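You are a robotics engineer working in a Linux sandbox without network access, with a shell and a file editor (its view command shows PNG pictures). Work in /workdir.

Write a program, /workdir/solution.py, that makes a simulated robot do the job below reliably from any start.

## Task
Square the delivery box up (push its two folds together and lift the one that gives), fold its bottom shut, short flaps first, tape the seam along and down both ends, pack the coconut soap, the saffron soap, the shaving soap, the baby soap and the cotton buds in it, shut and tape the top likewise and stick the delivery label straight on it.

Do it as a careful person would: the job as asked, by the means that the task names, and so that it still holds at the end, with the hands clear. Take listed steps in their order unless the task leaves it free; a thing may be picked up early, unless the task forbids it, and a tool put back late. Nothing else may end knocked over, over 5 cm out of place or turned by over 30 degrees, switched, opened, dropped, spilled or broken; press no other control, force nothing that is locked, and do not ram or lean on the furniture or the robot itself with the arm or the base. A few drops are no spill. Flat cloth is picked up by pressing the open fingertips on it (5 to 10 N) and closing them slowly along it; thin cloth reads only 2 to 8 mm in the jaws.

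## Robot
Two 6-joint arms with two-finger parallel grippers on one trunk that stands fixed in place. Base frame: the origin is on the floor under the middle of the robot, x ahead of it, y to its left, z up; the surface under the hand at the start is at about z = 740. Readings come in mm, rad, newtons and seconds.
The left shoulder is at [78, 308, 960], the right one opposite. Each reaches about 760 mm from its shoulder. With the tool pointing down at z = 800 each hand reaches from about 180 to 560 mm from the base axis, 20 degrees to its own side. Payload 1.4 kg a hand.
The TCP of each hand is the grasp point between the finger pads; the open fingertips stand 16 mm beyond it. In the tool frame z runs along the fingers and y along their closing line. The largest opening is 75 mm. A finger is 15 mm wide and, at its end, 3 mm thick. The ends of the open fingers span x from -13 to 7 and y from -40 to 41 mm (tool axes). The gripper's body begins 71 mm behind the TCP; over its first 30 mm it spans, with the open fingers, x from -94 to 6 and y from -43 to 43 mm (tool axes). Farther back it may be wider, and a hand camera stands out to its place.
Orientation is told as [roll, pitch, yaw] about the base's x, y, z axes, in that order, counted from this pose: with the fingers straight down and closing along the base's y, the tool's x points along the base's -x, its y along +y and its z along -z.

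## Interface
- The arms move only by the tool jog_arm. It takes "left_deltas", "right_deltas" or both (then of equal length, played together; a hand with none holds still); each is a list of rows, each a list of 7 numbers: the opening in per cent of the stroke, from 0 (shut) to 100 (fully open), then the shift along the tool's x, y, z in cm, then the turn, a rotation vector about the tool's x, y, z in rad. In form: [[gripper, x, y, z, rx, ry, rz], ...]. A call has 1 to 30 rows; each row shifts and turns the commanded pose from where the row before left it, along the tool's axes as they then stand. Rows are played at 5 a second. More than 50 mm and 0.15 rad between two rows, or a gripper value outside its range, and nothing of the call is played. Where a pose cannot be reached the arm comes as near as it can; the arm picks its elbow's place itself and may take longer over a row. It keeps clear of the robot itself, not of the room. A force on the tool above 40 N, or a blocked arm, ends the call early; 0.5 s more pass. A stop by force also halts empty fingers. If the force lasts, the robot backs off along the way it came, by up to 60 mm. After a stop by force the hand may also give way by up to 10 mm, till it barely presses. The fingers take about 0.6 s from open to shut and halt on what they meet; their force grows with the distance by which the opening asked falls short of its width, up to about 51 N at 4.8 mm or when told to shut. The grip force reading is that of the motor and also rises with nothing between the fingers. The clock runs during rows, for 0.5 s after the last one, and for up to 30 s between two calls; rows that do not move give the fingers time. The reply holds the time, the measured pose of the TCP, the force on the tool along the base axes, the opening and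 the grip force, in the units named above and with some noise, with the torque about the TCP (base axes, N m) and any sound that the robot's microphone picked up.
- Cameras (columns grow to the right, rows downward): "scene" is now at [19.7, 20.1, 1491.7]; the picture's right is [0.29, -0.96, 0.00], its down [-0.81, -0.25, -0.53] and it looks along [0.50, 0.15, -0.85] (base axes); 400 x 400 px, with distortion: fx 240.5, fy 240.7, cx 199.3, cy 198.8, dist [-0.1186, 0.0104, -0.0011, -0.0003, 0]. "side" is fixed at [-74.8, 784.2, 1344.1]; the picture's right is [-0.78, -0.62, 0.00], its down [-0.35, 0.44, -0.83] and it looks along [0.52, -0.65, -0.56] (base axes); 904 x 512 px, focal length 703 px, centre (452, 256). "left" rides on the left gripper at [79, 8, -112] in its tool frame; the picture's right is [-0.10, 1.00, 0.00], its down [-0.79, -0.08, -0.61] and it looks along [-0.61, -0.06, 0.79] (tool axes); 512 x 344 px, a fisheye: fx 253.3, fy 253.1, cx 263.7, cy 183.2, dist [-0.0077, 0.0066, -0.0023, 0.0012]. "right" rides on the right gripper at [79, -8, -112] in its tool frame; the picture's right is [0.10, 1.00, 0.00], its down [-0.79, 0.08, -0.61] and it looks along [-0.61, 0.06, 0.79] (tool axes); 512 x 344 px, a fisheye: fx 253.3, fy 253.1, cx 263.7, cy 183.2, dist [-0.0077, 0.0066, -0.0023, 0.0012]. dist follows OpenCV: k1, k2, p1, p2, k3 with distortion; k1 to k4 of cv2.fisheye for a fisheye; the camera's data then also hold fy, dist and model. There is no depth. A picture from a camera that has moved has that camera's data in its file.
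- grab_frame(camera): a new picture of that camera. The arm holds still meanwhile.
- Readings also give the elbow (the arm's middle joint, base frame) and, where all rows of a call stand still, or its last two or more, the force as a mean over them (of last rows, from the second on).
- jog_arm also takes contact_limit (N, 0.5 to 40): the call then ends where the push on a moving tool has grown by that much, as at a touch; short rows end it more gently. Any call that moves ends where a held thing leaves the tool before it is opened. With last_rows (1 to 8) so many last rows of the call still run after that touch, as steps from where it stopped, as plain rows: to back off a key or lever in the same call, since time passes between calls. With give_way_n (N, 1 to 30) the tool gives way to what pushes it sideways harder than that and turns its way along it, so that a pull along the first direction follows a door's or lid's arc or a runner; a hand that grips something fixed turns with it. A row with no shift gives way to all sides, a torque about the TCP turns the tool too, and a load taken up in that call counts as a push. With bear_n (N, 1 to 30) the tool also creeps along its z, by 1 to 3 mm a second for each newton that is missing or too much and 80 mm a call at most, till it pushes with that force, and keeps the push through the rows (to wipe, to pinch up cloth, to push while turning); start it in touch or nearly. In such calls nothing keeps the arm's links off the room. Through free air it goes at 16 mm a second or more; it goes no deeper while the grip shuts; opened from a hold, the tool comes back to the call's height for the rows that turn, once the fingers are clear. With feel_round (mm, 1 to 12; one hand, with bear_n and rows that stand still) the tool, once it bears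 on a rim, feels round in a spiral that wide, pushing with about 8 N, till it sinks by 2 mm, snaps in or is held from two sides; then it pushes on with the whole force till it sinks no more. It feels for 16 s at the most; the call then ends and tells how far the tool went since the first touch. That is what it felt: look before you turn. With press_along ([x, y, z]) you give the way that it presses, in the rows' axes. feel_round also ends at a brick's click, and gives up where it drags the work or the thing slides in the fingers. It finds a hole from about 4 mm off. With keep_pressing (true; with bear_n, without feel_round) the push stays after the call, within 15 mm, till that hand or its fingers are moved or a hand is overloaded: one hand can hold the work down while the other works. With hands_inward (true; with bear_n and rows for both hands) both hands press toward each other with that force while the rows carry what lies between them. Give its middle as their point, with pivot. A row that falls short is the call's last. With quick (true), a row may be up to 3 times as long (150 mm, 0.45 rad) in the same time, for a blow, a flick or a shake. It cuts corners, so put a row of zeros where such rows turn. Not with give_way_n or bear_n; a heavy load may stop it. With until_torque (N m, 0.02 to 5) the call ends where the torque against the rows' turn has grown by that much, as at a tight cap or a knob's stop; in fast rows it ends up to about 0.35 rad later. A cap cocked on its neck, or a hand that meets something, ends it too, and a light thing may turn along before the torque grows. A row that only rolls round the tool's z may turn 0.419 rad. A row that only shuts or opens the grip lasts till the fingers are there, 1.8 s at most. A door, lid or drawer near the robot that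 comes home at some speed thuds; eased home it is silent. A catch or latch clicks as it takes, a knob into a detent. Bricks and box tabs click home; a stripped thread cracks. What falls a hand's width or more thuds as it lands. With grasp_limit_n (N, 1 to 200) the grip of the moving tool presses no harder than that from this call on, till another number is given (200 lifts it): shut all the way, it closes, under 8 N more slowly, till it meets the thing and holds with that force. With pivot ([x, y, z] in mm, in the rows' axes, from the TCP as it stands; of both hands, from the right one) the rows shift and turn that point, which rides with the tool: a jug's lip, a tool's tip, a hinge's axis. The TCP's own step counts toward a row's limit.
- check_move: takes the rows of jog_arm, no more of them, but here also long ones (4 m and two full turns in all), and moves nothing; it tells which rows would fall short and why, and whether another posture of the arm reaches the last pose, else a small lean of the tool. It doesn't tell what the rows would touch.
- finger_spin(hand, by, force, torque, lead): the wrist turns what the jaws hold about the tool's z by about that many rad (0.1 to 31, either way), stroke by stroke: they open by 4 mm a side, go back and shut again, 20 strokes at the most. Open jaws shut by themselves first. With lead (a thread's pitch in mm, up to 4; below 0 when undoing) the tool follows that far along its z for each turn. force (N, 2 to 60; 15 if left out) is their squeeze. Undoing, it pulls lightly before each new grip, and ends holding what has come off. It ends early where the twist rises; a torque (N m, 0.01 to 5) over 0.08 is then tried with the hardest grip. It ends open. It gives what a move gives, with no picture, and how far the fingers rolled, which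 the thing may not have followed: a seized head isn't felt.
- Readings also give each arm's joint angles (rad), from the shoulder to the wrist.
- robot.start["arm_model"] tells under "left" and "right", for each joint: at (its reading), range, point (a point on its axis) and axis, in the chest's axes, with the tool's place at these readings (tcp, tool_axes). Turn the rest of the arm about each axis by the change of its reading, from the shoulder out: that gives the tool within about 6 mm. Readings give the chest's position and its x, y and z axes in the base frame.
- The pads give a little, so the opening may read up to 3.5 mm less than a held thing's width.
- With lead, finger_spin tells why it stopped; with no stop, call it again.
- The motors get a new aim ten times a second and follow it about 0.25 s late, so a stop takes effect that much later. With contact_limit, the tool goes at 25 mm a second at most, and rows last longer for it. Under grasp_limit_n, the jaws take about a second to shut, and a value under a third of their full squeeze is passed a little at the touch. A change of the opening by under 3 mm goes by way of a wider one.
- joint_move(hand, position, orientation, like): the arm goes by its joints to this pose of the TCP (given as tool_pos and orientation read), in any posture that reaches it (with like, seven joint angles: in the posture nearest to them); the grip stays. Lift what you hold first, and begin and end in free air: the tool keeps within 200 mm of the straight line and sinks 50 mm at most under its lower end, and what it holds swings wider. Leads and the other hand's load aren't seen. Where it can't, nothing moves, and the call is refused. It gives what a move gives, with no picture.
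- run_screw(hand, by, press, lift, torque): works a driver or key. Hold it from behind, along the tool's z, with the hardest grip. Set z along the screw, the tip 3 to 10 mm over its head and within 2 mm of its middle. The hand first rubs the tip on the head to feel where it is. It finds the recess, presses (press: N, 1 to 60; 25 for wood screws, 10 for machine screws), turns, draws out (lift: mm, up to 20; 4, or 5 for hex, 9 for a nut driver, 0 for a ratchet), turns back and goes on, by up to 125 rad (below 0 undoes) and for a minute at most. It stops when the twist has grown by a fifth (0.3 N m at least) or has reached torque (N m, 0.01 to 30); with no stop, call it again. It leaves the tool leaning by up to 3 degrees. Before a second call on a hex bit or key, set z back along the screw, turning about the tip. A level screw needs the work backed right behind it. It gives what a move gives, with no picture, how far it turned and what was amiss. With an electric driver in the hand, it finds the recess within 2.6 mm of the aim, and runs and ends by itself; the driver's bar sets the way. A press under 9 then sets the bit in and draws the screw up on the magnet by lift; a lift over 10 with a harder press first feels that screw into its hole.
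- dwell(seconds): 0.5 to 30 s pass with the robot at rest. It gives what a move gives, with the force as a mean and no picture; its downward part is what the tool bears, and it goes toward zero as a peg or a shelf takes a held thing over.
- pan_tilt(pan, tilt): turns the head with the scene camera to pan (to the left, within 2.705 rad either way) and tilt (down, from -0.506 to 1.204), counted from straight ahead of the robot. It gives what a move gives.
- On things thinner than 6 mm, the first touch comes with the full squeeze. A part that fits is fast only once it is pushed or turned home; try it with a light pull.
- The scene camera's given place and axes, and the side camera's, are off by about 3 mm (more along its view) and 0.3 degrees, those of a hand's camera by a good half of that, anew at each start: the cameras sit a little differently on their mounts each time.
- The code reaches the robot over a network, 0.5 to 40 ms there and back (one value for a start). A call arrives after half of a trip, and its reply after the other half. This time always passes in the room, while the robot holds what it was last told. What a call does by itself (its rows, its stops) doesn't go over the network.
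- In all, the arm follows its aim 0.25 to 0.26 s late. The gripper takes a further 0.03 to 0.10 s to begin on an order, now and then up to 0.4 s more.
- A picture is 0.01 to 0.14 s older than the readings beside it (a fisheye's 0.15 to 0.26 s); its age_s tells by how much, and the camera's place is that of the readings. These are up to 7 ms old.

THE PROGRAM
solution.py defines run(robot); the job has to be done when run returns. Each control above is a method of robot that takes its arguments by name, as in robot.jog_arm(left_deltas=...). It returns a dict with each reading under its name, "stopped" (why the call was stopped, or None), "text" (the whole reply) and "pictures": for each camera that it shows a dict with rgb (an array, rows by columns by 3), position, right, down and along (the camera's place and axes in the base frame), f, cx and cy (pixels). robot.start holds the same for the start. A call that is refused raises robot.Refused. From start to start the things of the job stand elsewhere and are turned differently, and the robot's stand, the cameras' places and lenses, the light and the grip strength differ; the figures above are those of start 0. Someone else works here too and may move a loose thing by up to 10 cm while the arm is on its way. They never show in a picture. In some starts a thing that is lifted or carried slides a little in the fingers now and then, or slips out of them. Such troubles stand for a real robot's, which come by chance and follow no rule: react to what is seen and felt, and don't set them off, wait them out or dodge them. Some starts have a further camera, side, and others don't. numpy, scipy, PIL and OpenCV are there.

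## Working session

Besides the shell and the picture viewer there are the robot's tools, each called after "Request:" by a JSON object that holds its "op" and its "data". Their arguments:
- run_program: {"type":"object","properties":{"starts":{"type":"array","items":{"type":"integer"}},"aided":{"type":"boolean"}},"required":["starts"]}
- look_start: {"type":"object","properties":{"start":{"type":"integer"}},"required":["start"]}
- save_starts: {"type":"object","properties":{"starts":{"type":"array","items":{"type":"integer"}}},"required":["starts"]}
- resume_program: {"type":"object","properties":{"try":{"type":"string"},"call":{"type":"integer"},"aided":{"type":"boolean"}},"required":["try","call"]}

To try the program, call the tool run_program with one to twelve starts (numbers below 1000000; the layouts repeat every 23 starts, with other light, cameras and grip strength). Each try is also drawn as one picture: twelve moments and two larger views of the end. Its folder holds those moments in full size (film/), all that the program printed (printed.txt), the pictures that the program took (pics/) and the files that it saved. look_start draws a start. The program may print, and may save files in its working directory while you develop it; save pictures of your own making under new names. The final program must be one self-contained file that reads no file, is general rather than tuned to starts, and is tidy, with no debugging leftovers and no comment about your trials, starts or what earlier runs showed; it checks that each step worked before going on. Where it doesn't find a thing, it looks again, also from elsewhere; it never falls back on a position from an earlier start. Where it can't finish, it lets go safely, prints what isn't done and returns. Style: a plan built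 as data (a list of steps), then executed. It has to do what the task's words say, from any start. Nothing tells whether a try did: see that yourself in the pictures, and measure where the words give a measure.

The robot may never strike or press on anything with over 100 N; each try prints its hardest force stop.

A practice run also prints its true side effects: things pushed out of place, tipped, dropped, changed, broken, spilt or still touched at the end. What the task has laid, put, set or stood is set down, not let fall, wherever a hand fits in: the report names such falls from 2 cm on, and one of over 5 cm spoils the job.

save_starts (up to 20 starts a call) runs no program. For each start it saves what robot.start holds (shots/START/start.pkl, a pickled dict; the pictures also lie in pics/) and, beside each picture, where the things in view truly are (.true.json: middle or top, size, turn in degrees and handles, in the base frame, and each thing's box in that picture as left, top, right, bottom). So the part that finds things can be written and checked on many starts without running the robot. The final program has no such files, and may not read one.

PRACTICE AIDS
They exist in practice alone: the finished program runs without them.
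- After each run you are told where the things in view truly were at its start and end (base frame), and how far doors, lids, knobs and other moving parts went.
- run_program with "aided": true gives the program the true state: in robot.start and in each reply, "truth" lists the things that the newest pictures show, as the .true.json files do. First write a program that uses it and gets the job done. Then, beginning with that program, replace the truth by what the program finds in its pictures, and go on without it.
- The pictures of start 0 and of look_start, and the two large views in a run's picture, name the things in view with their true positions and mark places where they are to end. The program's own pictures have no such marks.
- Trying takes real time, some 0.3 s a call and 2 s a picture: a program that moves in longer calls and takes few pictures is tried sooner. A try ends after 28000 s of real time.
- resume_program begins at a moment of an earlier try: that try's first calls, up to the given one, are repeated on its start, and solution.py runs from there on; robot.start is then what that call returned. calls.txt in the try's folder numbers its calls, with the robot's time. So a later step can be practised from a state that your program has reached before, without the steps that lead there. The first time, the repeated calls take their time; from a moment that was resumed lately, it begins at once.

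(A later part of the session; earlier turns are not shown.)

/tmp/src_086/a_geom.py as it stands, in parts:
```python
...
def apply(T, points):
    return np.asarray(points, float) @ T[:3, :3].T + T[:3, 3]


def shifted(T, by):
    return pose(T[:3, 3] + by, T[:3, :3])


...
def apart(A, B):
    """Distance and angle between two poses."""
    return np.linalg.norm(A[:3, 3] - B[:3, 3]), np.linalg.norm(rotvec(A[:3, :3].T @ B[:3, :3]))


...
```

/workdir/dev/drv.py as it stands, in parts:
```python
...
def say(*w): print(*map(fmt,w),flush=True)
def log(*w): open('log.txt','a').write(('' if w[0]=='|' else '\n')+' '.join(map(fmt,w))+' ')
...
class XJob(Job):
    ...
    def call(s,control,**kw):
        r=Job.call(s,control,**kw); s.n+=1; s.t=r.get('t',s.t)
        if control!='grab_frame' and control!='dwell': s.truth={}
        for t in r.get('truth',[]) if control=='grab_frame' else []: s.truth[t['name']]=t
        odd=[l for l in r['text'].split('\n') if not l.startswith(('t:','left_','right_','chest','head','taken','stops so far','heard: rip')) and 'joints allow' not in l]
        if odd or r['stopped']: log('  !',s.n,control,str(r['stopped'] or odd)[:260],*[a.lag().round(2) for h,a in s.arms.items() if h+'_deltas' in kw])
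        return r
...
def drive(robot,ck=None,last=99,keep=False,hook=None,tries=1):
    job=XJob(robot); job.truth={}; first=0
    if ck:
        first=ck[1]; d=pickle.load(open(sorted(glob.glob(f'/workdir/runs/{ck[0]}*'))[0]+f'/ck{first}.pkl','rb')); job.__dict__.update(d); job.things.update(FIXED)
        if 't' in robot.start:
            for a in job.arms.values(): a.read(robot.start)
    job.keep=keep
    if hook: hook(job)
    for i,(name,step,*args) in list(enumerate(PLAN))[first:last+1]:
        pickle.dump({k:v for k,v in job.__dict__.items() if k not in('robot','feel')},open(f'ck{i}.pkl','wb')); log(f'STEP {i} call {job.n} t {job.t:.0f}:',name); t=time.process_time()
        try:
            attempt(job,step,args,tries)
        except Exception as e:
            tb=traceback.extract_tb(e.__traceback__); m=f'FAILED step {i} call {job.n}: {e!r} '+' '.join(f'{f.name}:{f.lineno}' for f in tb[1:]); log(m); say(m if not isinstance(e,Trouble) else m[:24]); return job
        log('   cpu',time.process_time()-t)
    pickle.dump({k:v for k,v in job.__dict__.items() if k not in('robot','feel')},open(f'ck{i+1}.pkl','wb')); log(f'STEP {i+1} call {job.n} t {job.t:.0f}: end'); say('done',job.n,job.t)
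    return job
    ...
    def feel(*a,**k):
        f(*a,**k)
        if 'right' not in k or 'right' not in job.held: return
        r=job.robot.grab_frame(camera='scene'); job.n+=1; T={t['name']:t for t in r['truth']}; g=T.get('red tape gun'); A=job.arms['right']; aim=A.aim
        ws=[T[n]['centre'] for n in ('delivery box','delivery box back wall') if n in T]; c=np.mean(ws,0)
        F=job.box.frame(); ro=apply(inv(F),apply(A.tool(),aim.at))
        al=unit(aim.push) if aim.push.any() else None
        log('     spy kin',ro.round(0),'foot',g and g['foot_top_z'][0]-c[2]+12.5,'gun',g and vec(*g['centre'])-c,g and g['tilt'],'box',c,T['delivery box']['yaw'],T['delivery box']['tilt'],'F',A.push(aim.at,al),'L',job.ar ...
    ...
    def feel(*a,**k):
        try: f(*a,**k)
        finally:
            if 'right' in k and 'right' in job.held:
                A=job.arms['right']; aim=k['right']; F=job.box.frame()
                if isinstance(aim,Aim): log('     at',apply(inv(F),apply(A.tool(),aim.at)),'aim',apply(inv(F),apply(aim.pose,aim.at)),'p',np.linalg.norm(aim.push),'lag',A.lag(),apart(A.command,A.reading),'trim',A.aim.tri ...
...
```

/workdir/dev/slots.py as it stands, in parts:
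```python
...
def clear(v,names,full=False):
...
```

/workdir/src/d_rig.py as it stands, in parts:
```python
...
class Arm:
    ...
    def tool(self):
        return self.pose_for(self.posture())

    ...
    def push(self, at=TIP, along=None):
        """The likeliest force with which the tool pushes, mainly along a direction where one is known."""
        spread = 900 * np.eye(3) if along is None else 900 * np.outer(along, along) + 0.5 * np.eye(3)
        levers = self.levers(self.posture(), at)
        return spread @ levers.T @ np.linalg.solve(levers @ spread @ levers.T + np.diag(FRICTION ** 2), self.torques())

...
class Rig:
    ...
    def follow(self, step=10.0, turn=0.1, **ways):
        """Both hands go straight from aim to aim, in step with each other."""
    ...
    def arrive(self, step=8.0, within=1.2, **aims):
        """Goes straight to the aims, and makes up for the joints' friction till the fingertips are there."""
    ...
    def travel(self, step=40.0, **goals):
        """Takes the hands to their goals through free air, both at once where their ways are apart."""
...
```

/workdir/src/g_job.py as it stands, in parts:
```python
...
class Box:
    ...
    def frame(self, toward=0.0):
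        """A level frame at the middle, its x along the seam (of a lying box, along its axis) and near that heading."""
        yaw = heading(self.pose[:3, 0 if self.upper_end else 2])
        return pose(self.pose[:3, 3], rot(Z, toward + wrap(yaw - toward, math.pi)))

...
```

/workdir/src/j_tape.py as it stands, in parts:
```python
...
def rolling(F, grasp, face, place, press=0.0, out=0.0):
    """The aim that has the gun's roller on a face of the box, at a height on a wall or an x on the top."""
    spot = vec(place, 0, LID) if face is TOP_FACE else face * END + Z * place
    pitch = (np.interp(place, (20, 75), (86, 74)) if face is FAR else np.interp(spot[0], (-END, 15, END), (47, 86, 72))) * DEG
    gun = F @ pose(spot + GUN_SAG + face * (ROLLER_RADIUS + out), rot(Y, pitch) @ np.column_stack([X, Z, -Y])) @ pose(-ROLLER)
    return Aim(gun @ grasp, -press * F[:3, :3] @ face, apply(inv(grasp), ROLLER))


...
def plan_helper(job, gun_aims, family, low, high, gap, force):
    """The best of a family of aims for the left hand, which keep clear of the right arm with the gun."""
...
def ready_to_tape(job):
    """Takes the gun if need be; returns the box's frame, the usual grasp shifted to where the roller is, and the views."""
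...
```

Request:
{"op": "resume_program", "data": {"try": "086_start5", "call": 347}}

```text
start 5: the program crashed; ended at 615 s after 0 calls; force stops 0; side effects: order gun is still touched; picture: runs/088_start5/film.png
truly, at the start (base frame, mm): delivery box middle [307.0, 164.0, 742.0], turned -93.0 degrees; coconut soap middle [260.0, 342.0, 766.0], turned 88.0 degrees; delivery box inside top [262.0, 166.0, 813.0], turned -93.0 degrees; saffron soap middle [519.0, 413.0, 766.0], turned -18.0 degrees; shaving soap middle [389.0, 353.0, 760.0], turned 97.0 degrees; baby soap middle [497.0, 189.0, 764.0], turned 84.0 degrees; cotton buds middle [505.0, 324.0, 762.0], turned 47.0 degrees; delivery label middle [219.0, -145.0, 815.0], turned -89.0 degrees; delivery box back wall middle [300.0, 24.0, 751.0], turned to 178.0 degrees (shut 90.0, open 0.0); delivery box back bottom flap middle [214.0, 28.0, 751.0], turned to 0.0 degrees (shut 90.0, open 0.0); display hook middle [302.0, 492.0, 751.0], turned -87.0 degrees; delivery box back top flap middle [387.0, 20.0, 751.0], turned to 0.0 degrees (shut 90.0, open 0.0); delivery box front bottom flap middle [220.0, 168.0, 742.0], turned to 0.0 degrees (shut 90.0, open 0.0); delivery box left wall middle [308.0, 194.0, 748.0], turned to 2.0 degrees (shut 90.0, open 0.0); delivery box left bottom flap middle [226.0, 198.0, 748.0], turned to 0.0 degrees (shut 90.0, open 0.0); red price ticket middle [415.0, 485.0, 755.0], turned -87.0 degrees
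truly, at the end (base frame, mm): delivery box middle [409.0, 63.0, 861.0], turned 6.0 degrees; coconut soap middle [257.0, 350.0, 766.0], turned -131.0 degrees; delivery box inside top [401.0, 134.0, 906.0], turned 6.0 degrees; saffron soap middle [519.0, 413.0, 766.0], turned -18.0 degrees; shaving soap middle [418.0, 391.0, 760.0], turned 139.0 degrees; baby soap middle [309.0, 435.0, 764.0], turned -99.0 degrees; cotton buds middle [505.0, 324.0, 762.0], turned 47.0 degrees; delivery label middle [219.0, -145.0, 815.0], turned -89.0 degrees; red tape gun middle [265.0, 117.0, 1121.0], turned 8.0 degrees; delivery box back bottom flap middle [402.0, 170.0, 912.0], turned to 90.2 degrees (shut 90.0, open 0.0); delivery box left bottom flap middle [338.0, 126.0, 908.0], turned to 90.0 degrees (shut 90.0, open 0.0); delivery box back wall middle [398.0, 206.0, 861.0], turned to 92.1 degrees (shut 90.0, open 0.0); delivery box left wall middle [302.0, 124.0, 861.0], turned to 87.9 degrees (shut 90.0, open 0.0); delivery box front bottom flap middle [405.0, 98.0, 912.0], turned to 90.3 degrees (shut 90.0, open 0.0); delivery box right bottom flap middle [469.0, 142.0, 908.0], turned to 90.0 degrees (shut 90.0, open 0.0); delivery box back top flap middle [398.0, 205.0, 775.0], turned to 1.3 degrees (shut 90.0, open 0.0)
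truly, parts that move: delivery box back wall turns from 90 (shut) to 0 (open) degrees: 178 at the start, 92.1 to 178 on the way, 92.1 at the end; delivery box back bottom flap turns from 90 (shut) to 0 (open) degrees: 0 at the start, 0 to 90.2 on the way, 90.2 at the end; delivery box back top flap turns from 90 (shut) to 0 (open) degrees: 0 at the start, 0 to 1.3 on the way, 1.3 at the end; delivery box front bottom flap turns from 90 (shut) to 0 (open) degrees: 0 at the start, 0 to 90.3 on the way, 90.3 at the end; delivery box left wall turns from 90 (shut) to 0 (open) degrees: 2 at the start, 2 to 87.9 on the way, 87.9 at the end; delivery box left bottom flap turns from 90 (shut) to 0 (open) degrees: 0 at the start, 0 to 90 on the way, 90 at the end; delivery box right bottom flap turns from 90 (shut) to 0 (open) degrees: 90 at the start, 90 to 90 on the way, 90 at the end
Traceback (most recent call last):
  File "solution.py", line 5, in run
    job=drive(robot,ck=('086_start5',10),last=9); A=job.arms['right']; F=job.box.frame(); g=GUN_GRASP
  File "/workdir/dev/drv.py", line 67, in drive
    pickle.dump({k:v for k,v in job.__dict__.items() if k not in('robot','feel')},open(f'ck{i+1}.pkl','wb')); log(f'STEP {i+1} call {job.n} t {job.t:.0f}: end'); say('done',job.n,job.t)
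                                                                                            ^
UnboundLocalError: cannot access local variable 'i' where it is not associated with a value
```

```bash
cd /workdir; cat runs/088*/log.txt | cut -c1-200
```

```text
cat: 'runs/088*/log.txt': No such file or directory
```

```bash
cd /workdir; sed -i 's/^    job.keep=keep$/    job.keep=keep; i=first-1/' dev/drv.py
```

```text
(no output)
```

Request:
{"op": "resume_program", "data": {"try": "086_start5", "call": 347}}

```text
start 5: the program ran to its end; ended at 660 s after 38 calls; force stops 0; side effects: order gun is still touched; picture: runs/089_start5/film.png
truly, at the start (base frame, mm): delivery box middle [307.0, 164.0, 742.0], turned -93.0 degrees; coconut soap middle [260.0, 342.0, 766.0], turned 88.0 degrees; delivery box inside top [262.0, 166.0, 813.0], turned -93.0 degrees; saffron soap middle [519.0, 413.0, 766.0], turned -18.0 degrees; shaving soap middle [389.0, 353.0, 760.0], turned 97.0 degrees; baby soap middle [497.0, 189.0, 764.0], turned 84.0 degrees; cotton buds middle [505.0, 324.0, 762.0], turned 47.0 degrees; delivery label middle [219.0, -145.0, 815.0], turned -89.0 degrees; delivery box back wall middle [300.0, 24.0, 751.0], turned to 178.0 degrees (shut 90.0, open 0.0); delivery box back bottom flap middle [214.0, 28.0, 751.0], turned to 0.0 degrees (shut 90.0, open 0.0); display hook middle [302.0, 492.0, 751.0], turned -87.0 degrees; delivery box back top flap middle [387.0, 20.0, 751.0], turned to 0.0 degrees (shut 90.0, open 0.0); delivery box front bottom flap middle [220.0, 168.0, 742.0], turned to 0.0 degrees (shut 90.0, open 0.0); delivery box left wall middle [308.0, 194.0, 748.0], turned to 2.0 degrees (shut 90.0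, open 0.0); delivery box left bottom flap middle [226.0, 198.0, 748.0], turned to 0.0 degrees (shut 90.0, open 0.0); red price ticket middle [415.0, 485.0, 755.0], turned -87.0 degrees
truly, at the end (base frame, mm): delivery box middle [415.0, 60.0, 861.0], turned 8.0 degrees; coconut soap middle [257.0, 350.0, 766.0], turned -131.0 degrees; delivery box inside top [405.0, 131.0, 906.0], turned 8.0 degrees; saffron soap middle [519.0, 413.0, 766.0], turned -18.0 degrees; shaving soap middle [418.0, 391.0, 760.0], turned 139.0 degrees; baby soap middle [309.0, 435.0, 764.0], turned -99.0 degrees; cotton buds middle [505.0, 324.0, 762.0], turned 47.0 degrees; delivery label middle [219.0, -145.0, 815.0], turned -89.0 degrees; delivery box right bottom flap middle [473.0, 142.0, 908.0], turned to 90.0 degrees (shut 90.0, open 0.0); delivery box right wall middle [508.0, 146.0, 861.0], turned to 87.9 degrees (shut 90.0, open 0.0); red tape gun middle [213.0, 82.0, 946.0], turned -12.0 degrees; delivery box back bottom flap middle [405.0, 168.0, 912.0], turned to 90.1 degrees (shut 90.0, open 0.0); delivery box front bottom flap middle [410.0, 96.0, 912.0], turned to 90.3 degrees (shut 90.0, open 0.0); delivery box right top flap middle [508.0, 145.0, 779.0], turned to 0.0 degrees (shut 90.0, open 0.0); delivery box back wall middle [400.0, 203.0, 861.0], turned to 92.1 degrees (shut 90.0, open 0.0); delivery box left bottom flap middle [342.0, 121.0, 908.0], turned to 90.0 degrees (shut 90.0, open 0.0)
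truly, parts that move: delivery box back wall turns from 90 (shut) to 0 (open) degrees: 178 at the start, 92.1 to 178 on the way, 92.1 at the end; delivery box back bottom flap turns from 90 (shut) to 0 (open) degrees: 0 at the start, 0 to 90.2 on the way, 90.1 at the end; delivery box back top flap turns from 90 (shut) to 0 (open) degrees: 0 at the start, -0.4 to 1.3 on the way, -0.4 at the end; delivery box front bottom flap turns from 90 (shut) to 0 (open) degrees: 0 at the start, 0 to 90.4 on the way, 90.3 at the end; delivery box left wall turns from 90 (shut) to 0 (open) degrees: 2 at the start, 2 to 87.9 on the way, 87.9 at the end; delivery box left bottom flap turns from 90 (shut) to 0 (open) degrees: 0 at the start, 0 to 90 on the way, 90 at the end; delivery box right bottom flap turns from 90 (shut) to 0 (open) degrees: 90 at the start, 90 to 90 on the way, 90 at the end; delivery box right wall turns from 90 (shut) to 0 (open) degrees: 87.9 at the start, 87.9 to 87.9 on the way, 87.9 at the end
done 347 615
top no stop 19 [-0.01 0.10 0.07 0.20 -0.02 -0.05] (112 0.32) [1.2 1.4 -20]
near stopped in row 1 (right hand): the arm was blocked; the commanded pose at 4.3 before 4.0 [-0.01 -0.03 -0.04 -0.14 -0.05 -0.11] (71 0.28) [1.6 -2.2 2.1]
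```

```bash
cd /workdir; cat runs/089*/log.txt | cut -c1-200
```

```text
STEP 10 call 347 t 615: end 
  ! 348 jog_arm ['heard: snap'] [0.00 -0.02 -0.02 -0.08 -0.00 -0.02] 
top 4.0 [0.00 -0.01 0.01 -0.02 -0.00 -0.02] (4.6 0.04) [0.24 0.28 -3.8] 
top 5.0 [-0.00 0.01 -0.00 0.00 0.00 -0.02] (8.0 0.01) [0.04 0.34 -5.2] 
top 6.0 [0.00 0.01 0.01 0.02 -0.01 -0.03] (15 0.03) [0.59 0.14 -7.0] 
top 7.0 [-0.00 0.02 0.01 0.02 -0.01 -0.03] (17 0.03) [0.52 0.15 -7.0] 
top 8.0 [0.00 0.02 0.02 0.05 -0.02 -0.03] (27 0.07) [0.76 -0.16 -8.6] 
top 9.0 [-0.00 0.03 0.01 0.06 -0.01 -0.03] (31 0.08) [0.42 -0.03 -8.8] 
top 10 [0.00 0.03 0.03 0.08 -0.01 -0.03] (42 0.11) [0.58 -0.04 -10] 
top 11 [-0.00 0.05 0.02 0.09 -0.01 -0.02] (49 0.14) [0.30 0.35 -11] 
top 12 [-0.00 0.05 0.03 0.12 -0.01 -0.03] (61 0.18) [0.59 -0.26 -13] 
top 13 [-0.00 0.06 0.03 0.13 -0.02 -0.03] (65 0.19) [0.74 -0.33 -13] 
top 14 [-0.00 0.06 0.05 0.13 -0.02 -0.03] (72 0.21) [0.71 0.36 -14] 
top 15 [-0.01 0.08 0.04 0.15 -0.01 -0.03] (82 0.24) [0.63 0.58 -16] 
top 16 [-0.00 0.07 0.06 0.17 -0.02 -0.04] (90 0.27) [0.97 0.67 -17] 
top 17 [-0.00 0.08 0.06 0.17 -0.03 -0.04] (94 0.28) [1.0 1.2 -18] 
top 18 [-0.00 0.09 0.07 0.19 -0.02 -0.04] (105 0.31) [1.1 1.3 -19] 
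top 19 [-0.01 0.10 0.07 0.20 -0.02 -0.05] (112 0.32) [1.2 1.4 -20] 
   370 box 0.86 [0 -2 0 88] 
   370 hold gun 0.55 [-0.69 0.19 0.12] [0.04 -0.16 0.03] [0.64 1.3 1.4] 
   370 helper 25 [19 52 0.61] 
  ! 371 jog_arm ['heard: snap'] [-0.00 0.01 -0.01 0.00 -0.00 0.00] [0.00 -0.02 -0.02 -0.12 -0.00 -0.05] 
near 2.0 [-0.01 -0.02 -0.03 -0.12 -0.02 -0.07] (56 0.22) [0.78 -0.53 0.82] 
near 2.3 [-0.01 -0.02 -0.04 -0.13 -0.02 -0.08] (59 0.23) [1.3 -0.01 0.54] 
near 2.7 [-0.01 -0.02 -0.04 -0.13 -0.04 -0.09] (63 0.25) [1.1 -1.8 1.7] 
near 3.0 [-0.01 -0.02 -0.04 -0.13 -0.05 -0.09] (65 0.26) [1.0 -2.6 2.2] 
near 3.3 [-0.01 -0.03 -0.04 -0.13 -0.06 -0.10] (67 0.27) [0.96 -3.0 2.6] 
near 3.7 [-0.01 -0.03 -0.04 -0.14 -0.06 -0.10] (69 0.28) [1.2 -3.0 2.6] 
near 4.0 [-0.01 -0.03 -0.04 -0.14 -0.05 -0.11] (71 0.28) [1.6 -2.2 2.1] 
  ! 383 jog_arm stopped in row 1 (right hand): the arm was blocked; the commanded pose is now the measured one [-0.00 0.02 0.01 0.11 0.00 0.00] [-0.02 -0.05 -0.06 -0.27 -0.07 -0.18] 
```

```bash
cd /workdir; cat > solution.py <<'EOF'
import sys; sys.path.insert(0,'/workdir/dev')
sys.modules.pop('drv',None)
from drv import *
def run(robot):
    job=drive(robot,ck=('086_start5',10),last=9); A=job.arms['right']; F=job.box.frame(); g=GUN_GRASP
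    opts={}; call=job.call; R={}
    def c(control,**kw):
        r=call(control,**kw,**(opts if control=='jog_arm' else {})); R.update(r); return r
    job.call=c
    def ramp(name,face,place,ps,steady=None,wig=3,**o):
        last=(); opts.update(o)
        try:
            for i,p in enumerate(ps):
                b=A.reading
                job.feel(right=rolling(F,g,face,place+wig*(i%2),p),**({'left':steady(0,p)} if steady else {}))
                last=(p,A.lag(),apart(A.command,A.reading),(A.command-A.reading)[:3,3],'moved',apart(b,A.reading)[0],A.push(A.aim.at),vec(*R['right_wrist_force']),vec(*R['right_wrist_torque'])); log(name,*last)
            log(name,'NO STOP')
        except Stopped as e: log(name,'STOP',p)
        opts.clear()
    job.travel(right=rolling(F,g,TOP_FACE,0,0,30)); job.feel(right=rolling(F,g,TOP_FACE,0,0,5))
    ramp('top',TOP_FACE,0,np.arange(10,20,1.0),None,0)
    job.follow(right=shifted(A.tool(),60*Z))
    F,g,_=ready_to_tape(job)
    gun_aims=[A.aim,rolling(F,g,NEAR,WALL_HIGH),rolling(F,g,NEAR,WALL_LOW)]
    steady=plan_helper(job,gun_aims,hooking,(15,-10,-30),(45,55,30),0,ROLLER_PRESS)
    job.travel(right=rolling(F,g,NEAR,LID+40,0,14),left=steady(25)); job.feel(12,right=rolling(F,g,NEAR,LID+20,0,12))
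    for name,st,wig,o in (('wig',steady,-9,{}),('one',None,0,{}),('quick',steady,0,dict(quick=True)),('limit',steady,0,dict(contact_limit=40))):
        job.follow(right=rolling(F,g,NEAR,30,0,25),left=steady(0)); job.arrive(right=rolling(F,g,NEAR,30,0,9),left=steady(0))
        ramp(name,NEAR,30,np.arange(3,7.1,0.5),st,wig,**o)
EOF
```

```text
(no output)
```

Request:
{"op": "resume_program", "data": {"try": "086_start5", "call": 347}}

```text
start 5: the program ran to its end; ended at 687 s after 64 calls; force stops 0; side effects: order gun is still touched; picture: runs/090_start5/film.png
truly, at the start (base frame, mm): delivery box middle [307.0, 164.0, 742.0], turned -93.0 degrees; coconut soap middle [260.0, 342.0, 766.0], turned 88.0 degrees; delivery box inside top [262.0, 166.0, 813.0], turned -93.0 degrees; saffron soap middle [519.0, 413.0, 766.0], turned -18.0 degrees; shaving soap middle [389.0, 353.0, 760.0], turned 97.0 degrees; baby soap middle [497.0, 189.0, 764.0], turned 84.0 degrees; cotton buds middle [505.0, 324.0, 762.0], turned 47.0 degrees; delivery label middle [219.0, -145.0, 815.0], turned -89.0 degrees; delivery box back wall middle [300.0, 24.0, 751.0], turned to 178.0 degrees (shut 90.0, open 0.0); delivery box back bottom flap middle [214.0, 28.0, 751.0], turned to 0.0 degrees (shut 90.0, open 0.0); display hook middle [302.0, 492.0, 751.0], turned -87.0 degrees; delivery box back top flap middle [387.0, 20.0, 751.0], turned to 0.0 degrees (shut 90.0, open 0.0); delivery box front bottom flap middle [220.0, 168.0, 742.0], turned to 0.0 degrees (shut 90.0, open 0.0); delivery box left wall middle [308.0, 194.0, 748.0], turned to 2.0 degrees (shut 90.0, open 0.0); delivery box left bottom flap middle [226.0, 198.0, 748.0], turned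 to 0.0 degrees (shut 90.0, open 0.0); red price ticket middle [415.0, 485.0, 755.0], turned -87.0 degrees
truly, at the end (base frame, mm): delivery box middle [413.0, 57.0, 861.0], turned 9.0 degrees; coconut soap middle [257.0, 350.0, 766.0], turned -131.0 degrees; delivery box inside top [402.0, 127.0, 906.0], turned 9.0 degrees; saffron soap middle [519.0, 413.0, 766.0], turned -18.0 degrees; shaving soap middle [418.0, 391.0, 760.0], turned 139.0 degrees; baby soap middle [309.0, 435.0, 764.0], turned -99.0 degrees; cotton buds middle [505.0, 324.0, 762.0], turned 47.0 degrees; delivery label middle [219.0, -145.0, 815.0], turned -89.0 degrees; delivery box right bottom flap middle [470.0, 139.0, 908.0], turned to 89.9 degrees (shut 90.0, open 0.0); delivery box right wall middle [506.0, 143.0, 861.0], turned to 87.9 degrees (shut 90.0, open 0.0); red tape gun middle [212.0, 81.0, 944.0], turned -13.0 degrees; delivery box back bottom flap middle [402.0, 164.0, 912.0], turned to 89.9 degrees (shut 90.0, open 0.0); delivery box front bottom flap middle [408.0, 92.0, 912.0], turned to 90.3 degrees (shut 90.0, open 0.0); delivery box right top flap middle [506.0, 143.0, 779.0], turned to 0.0 degrees (shut 90.0, open 0.0); delivery box back wall middle [396.0, 199.0, 861.0], turned to 92.1 degrees (shut 90.0, open 0.0); delivery box left bottom flap middle [340.0, 117.0, 908.0], turned to 89.9 degrees (shut 90.0, open 0.0)
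truly, parts that move: delivery box back wall turns from 90 (shut) to 0 (open) degrees: 178 at the start, 92.1 to 178 on the way, 92.1 at the end; delivery box back bottom flap turns from 90 (shut) to 0 (open) degrees: 0 at the start, 0 to 90.2 on the way, 89.9 at the end; delivery box back top flap turns from 90 (shut) to 0 (open) degrees: 0 at the start, -0.4 to 1.3 on the way, -0.4 at the end; delivery box front bottom flap turns from 90 (shut) to 0 (open) degrees: 0 at the start, 0 to 90.4 on the way, 90.3 at the end; delivery box left wall turns from 90 (shut) to 0 (open) degrees: 2 at the start, 2 to 87.9 on the way, 87.9 at the end; delivery box left bottom flap turns from 90 (shut) to 0 (open) degrees: 0 at the start, 0 to 90 on the way, 89.9 at the end; delivery box right bottom flap turns from 90 (shut) to 0 (open) degrees: 90 at the start, 89.9 to 90 on the way, 89.9 at the end; delivery box right wall turns from 90 (shut) to 0 (open) degrees: 87.9 at the start, 87.9 to 87.9 on the way, 87.9 at the end
done 347 615
```

```bash
cd /workdir; grep -v "^  !" runs/090*/log.txt | grep -B3 "STOP" | cut -c1-200
```

```text
top 17 [-0.01 0.08 0.06 0.17 -0.03 -0.04] (94 0.28) [0.90 -8.7 -94] moved 0.82 [1.3 0.32 -17] [-3.5 -1.5 12] [-0.15 0.38 -0.05] 
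top 18 [-0.01 0.09 0.06 0.19 -0.02 -0.05] (104 0.30) [0.35 -10 -104] moved 0.55 [1.4 0.67 -18] [1.6 1.8 14] [-0.47 0.41 0.06] 
top 19 [-0.01 0.10 0.07 0.20 -0.02 -0.05] (113 0.33) [0.52 -12 -113] moved 1.1 [1.4 1.4 -20] [0.50 1.9 16] [-0.31 0.61 -0.10] 
top NO STOP 
--
wig 5.0 [-0.02 -0.04 -0.04 -0.12 -0.07 -0.14] (70 0.30) [23 -6.4 65] moved 0.70 [3.3 -1.8 0.96] [-3.3 1.1 -5.0] [-0.01 0.99 0.11] 
wig 5.5 [-0.02 -0.02 -0.03 -0.15 -0.08 -0.15] (69 0.31) [26 -6.6 64] moved 0.30 [4.6 0.04 0.24] [-4.2 0.30 -3.3] [-0.05 1.1 0.05] 
wig 6.0 [-0.02 -0.03 -0.04 -0.14 -0.08 -0.15] (76 0.32) [28 -6.5 70] moved 0.90 [4.2 -0.98 0.87] [-4.5 -0.10 -5.2] [0.07 1.1 -0.01] 
wig STOP 6.5 
one 3.0 [-0.02 -0.02 -0.03 -0.14 -0.02 -0.07] (59 0.23) [13 -1.1 57] moved 15 [1.2 0.34 0.47] [-3.8 -2.3 -5.6] [0.00 0.55 -0.08] 
one 3.5 [-0.02 -0.02 -0.04 -0.15 -0.05 -0.09] (66 0.26) [18 -2.7 64] moved 3.8 [0.80 -2.3 2.4] [-2.5 0.40 -5.7] [-0.07 0.67 -0.02] 
one STOP 4.0 
--
quick 4.5 [-0.02 -0.03 -0.04 -0.14 -0.05 -0.11] (69 0.29) [20 -5.3 66] moved 0.59 [2.2 -1.2 1.5] [-3.5 -2.3 -5.0] [0.02 0.88 0.04] 
quick 5.0 [-0.02 -0.03 -0.04 -0.15 -0.07 -0.12] (75 0.31) [23 -7.7 71] moved 0.96 [2.0 -2.7 2.6] [-3.6 0.60 -5.8] [-0.05 0.93 0.02] 
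quick 5.5 [-0.02 -0.04 -0.03 -0.16 -0.08 -0.14] (79 0.33) [26 -9.6 74] moved 1.3 [2.0 -3.9 3.6] [0.40 5.7 -4.6] [-0.14 1.1 0.10] 
quick STOP 6.0 
limit 3.0 [-0.02 -0.02 -0.04 -0.13 -0.03 -0.08] (61 0.24) [15 -0.50 59] moved 11 [1.8 -0.11 0.37] [-4.4 -0.50 -3.0] [-0.12 0.68 -0.07] 
limit 3.5 [-0.02 -0.03 -0.04 -0.13 -0.05 -0.10] (68 0.27) [20 -2.7 65] moved 4.8 [2.1 -1.1 1.0] [-5.1 -2.1 -4.8] [-0.08 0.82 -0.15] 
limit 4.0 [-0.02 -0.03 -0.04 -0.14 -0.06 -0.11] (74 0.30) [22 -4.7 70] moved 1.1 [1.8 -2.7 2.5] [-5.9 -1.1 -4.6] [-0.09 0.93 -0.09] 
limit STOP 4.5 
```

```bash
cd /workdir; cat > solution.py <<'EOF'
import sys; sys.path.insert(0,'/workdir/dev')
sys.modules.pop('drv',None)
from drv import *
def run(robot):
    job=drive(robot,ck=('086_start5',10),last=9); A=job.arms['right']
    F,g,_=ready_to_tape(job)
    gun_aims=[A.aim,rolling(F,g,NEAR,WALL_HIGH),rolling(F,g,NEAR,WALL_LOW)]
    steady=plan_helper(job,gun_aims,hooking,(15,-10,-30),(45,55,30),0,ROLLER_PRESS)
    job.travel(right=rolling(F,g,NEAR,LID+40,0,14),left=steady(25)); job.feel(12,right=rolling(F,g,NEAR,LID+20,0,12))
    for p,step in ((5.5,3),(5.5,6),(7,6),(7,3),(7,12)):
        job.follow(right=rolling(F,g,NEAR,38,0,25),left=steady(0)); job.arrive(right=rolling(F,g,NEAR,38,0,9),left=steady(0)); job.feel(right=rolling(F,g,NEAR,38,2),left=steady(0,2))
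        st=[(38,p),(0,p),(0,p+.1),(0,1)]; job.rips=0
        try: job.follow(step,right=[rolling(F,g,NEAR,*s) for s in st],left=[steady(0,s[1]) for s in st]); r='ok'
        except Stopped as e: r=str(e)[:60]
        say(p,step,r,job.rips,apply(inv(F),apply(A.tool(),A.aim.at)))
EOF
```

```text
(no output)
```

Request:
{"op": "resume_program", "data": {"try": "086_start5", "call": 347}}

```text
start 5: the program ran to its end; ended at 669 s after 35 calls; force stops 0; side effects: order gun is still touched; order carton right is still touched; picture: runs/091_start5/film.png
truly, at the start (base frame, mm): delivery box middle [307.0, 164.0, 742.0], turned -93.0 degrees; coconut soap middle [260.0, 342.0, 766.0], turned 88.0 degrees; delivery box inside top [262.0, 166.0, 813.0], turned -93.0 degrees; saffron soap middle [519.0, 413.0, 766.0], turned -18.0 degrees; shaving soap middle [389.0, 353.0, 760.0], turned 97.0 degrees; baby soap middle [497.0, 189.0, 764.0], turned 84.0 degrees; cotton buds middle [505.0, 324.0, 762.0], turned 47.0 degrees; delivery label middle [219.0, -145.0, 815.0], turned -89.0 degrees; delivery box back wall middle [300.0, 24.0, 751.0], turned to 178.0 degrees (shut 90.0, open 0.0); delivery box back bottom flap middle [214.0, 28.0, 751.0], turned to 0.0 degrees (shut 90.0, open 0.0); display hook middle [302.0, 492.0, 751.0], turned -87.0 degrees; delivery box back top flap middle [387.0, 20.0, 751.0], turned to 0.0 degrees (shut 90.0, open 0.0); delivery box front bottom flap middle [220.0, 168.0, 742.0], turned to 0.0 degrees (shut 90.0, open 0.0); delivery box left wall middle [308.0, 194.0, 748.0], turned to 2.0 degrees (shut 90.0, open 0.0); delivery box left bottom flap middle [226.0, 198.0, 748.0], turned to 0.0 degrees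 (shut 90.0, open 0.0); red price ticket middle [415.0, 485.0, 755.0], turned -87.0 degrees
truly, at the end (base frame, mm): delivery box middle [410.0, 61.0, 861.0], turned 7.0 degrees; coconut soap middle [257.0, 350.0, 766.0], turned -131.0 degrees; delivery box inside top [400.0, 132.0, 906.0], turned 7.0 degrees; saffron soap middle [519.0, 413.0, 766.0], turned -18.0 degrees; shaving soap middle [418.0, 391.0, 760.0], turned 139.0 degrees; baby soap middle [309.0, 435.0, 764.0], turned -99.0 degrees; cotton buds middle [505.0, 324.0, 762.0], turned 47.0 degrees; delivery label middle [219.0, -145.0, 815.0], turned -89.0 degrees; delivery box right bottom flap middle [468.0, 142.0, 908.0], turned to 89.9 degrees (shut 90.0, open 0.0); delivery box right wall middle [504.0, 146.0, 861.0], turned to 87.9 degrees (shut 90.0, open 0.0); red tape gun middle [227.0, 111.0, 1003.0], turned 8.0 degrees; delivery box front bottom flap middle [405.0, 96.0, 912.0], turned to 90.2 degrees (shut 90.0, open 0.0); delivery box back bottom flap middle [401.0, 169.0, 912.0], turned to 89.9 degrees (shut 90.0, open 0.0); delivery box right top flap middle [504.0, 146.0, 779.0], turned to 0.0 degrees (shut 90.0, open 0.0); delivery box back wall middle [396.0, 204.0, 861.0], turned to 92.1 degrees (shut 90.0, open 0.0); delivery box left bottom flap middle [337.0, 123.0, 908.0], turned to 89.9 degrees (shut 90.0, open 0.0)
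truly, parts that move: delivery box back wall turns from 90 (shut) to 0 (open) degrees: 178 at the start, 92.1 to 178 on the way, 92.1 at the end; delivery box back bottom flap turns from 90 (shut) to 0 (open) degrees: 0 at the start, 0 to 90.2 on the way, 89.9 at the end; delivery box back top flap turns from 90 (shut) to 0 (open) degrees: 0 at the start, 0 to 1.3 on the way, 1.3 at the end; delivery box front bottom flap turns from 90 (shut) to 0 (open) degrees: 0 at the start, 0 to 90.3 on the way, 90.2 at the end; delivery box left wall turns from 90 (shut) to 0 (open) degrees: 2 at the start, 2 to 87.9 on the way, 87.9 at the end; delivery box left bottom flap turns from 90 (shut) to 0 (open) degrees: 0 at the start, 0 to 90 on the way, 89.9 at the end; delivery box right bottom flap turns from 90 (shut) to 0 (open) degrees: 90 at the start, 89.9 to 90 on the way, 89.9 at the end; delivery box right wall turns from 90 (shut) to 0 (open) degrees: 87.9 at the start, 87.9 to 87.9 on the way, 87.9 at the end
done 347 615
5.5 3 ok 3 [-111 -1.5 7.7]
5.5 6 ok 2 [-113 -2.2 6.6]
7 6 ok 1 [-108 0.81 12]
7 3 ok 3 [-110 -0.65 9.2]
7 12 ok 1 [-109 -0.74 9.8]
```

```bash
cd /workdir; ls; wc -l src/*.py
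```

```text
dev
pics
runs
shots
solution.py
src
start0
view
   240 src/a_geom.py
   118 src/b_model.py
    72 src/c_body.py
   379 src/d_rig.py
   215 src/e_sight.py
   144 src/f_things.py
   274 src/g_job.py
   369 src/h_box.py
   378 src/i_goods.py
   333 src/j_tape.py
   134 src/k_label.py
   251 src/l_plan.py
  2907 total
```

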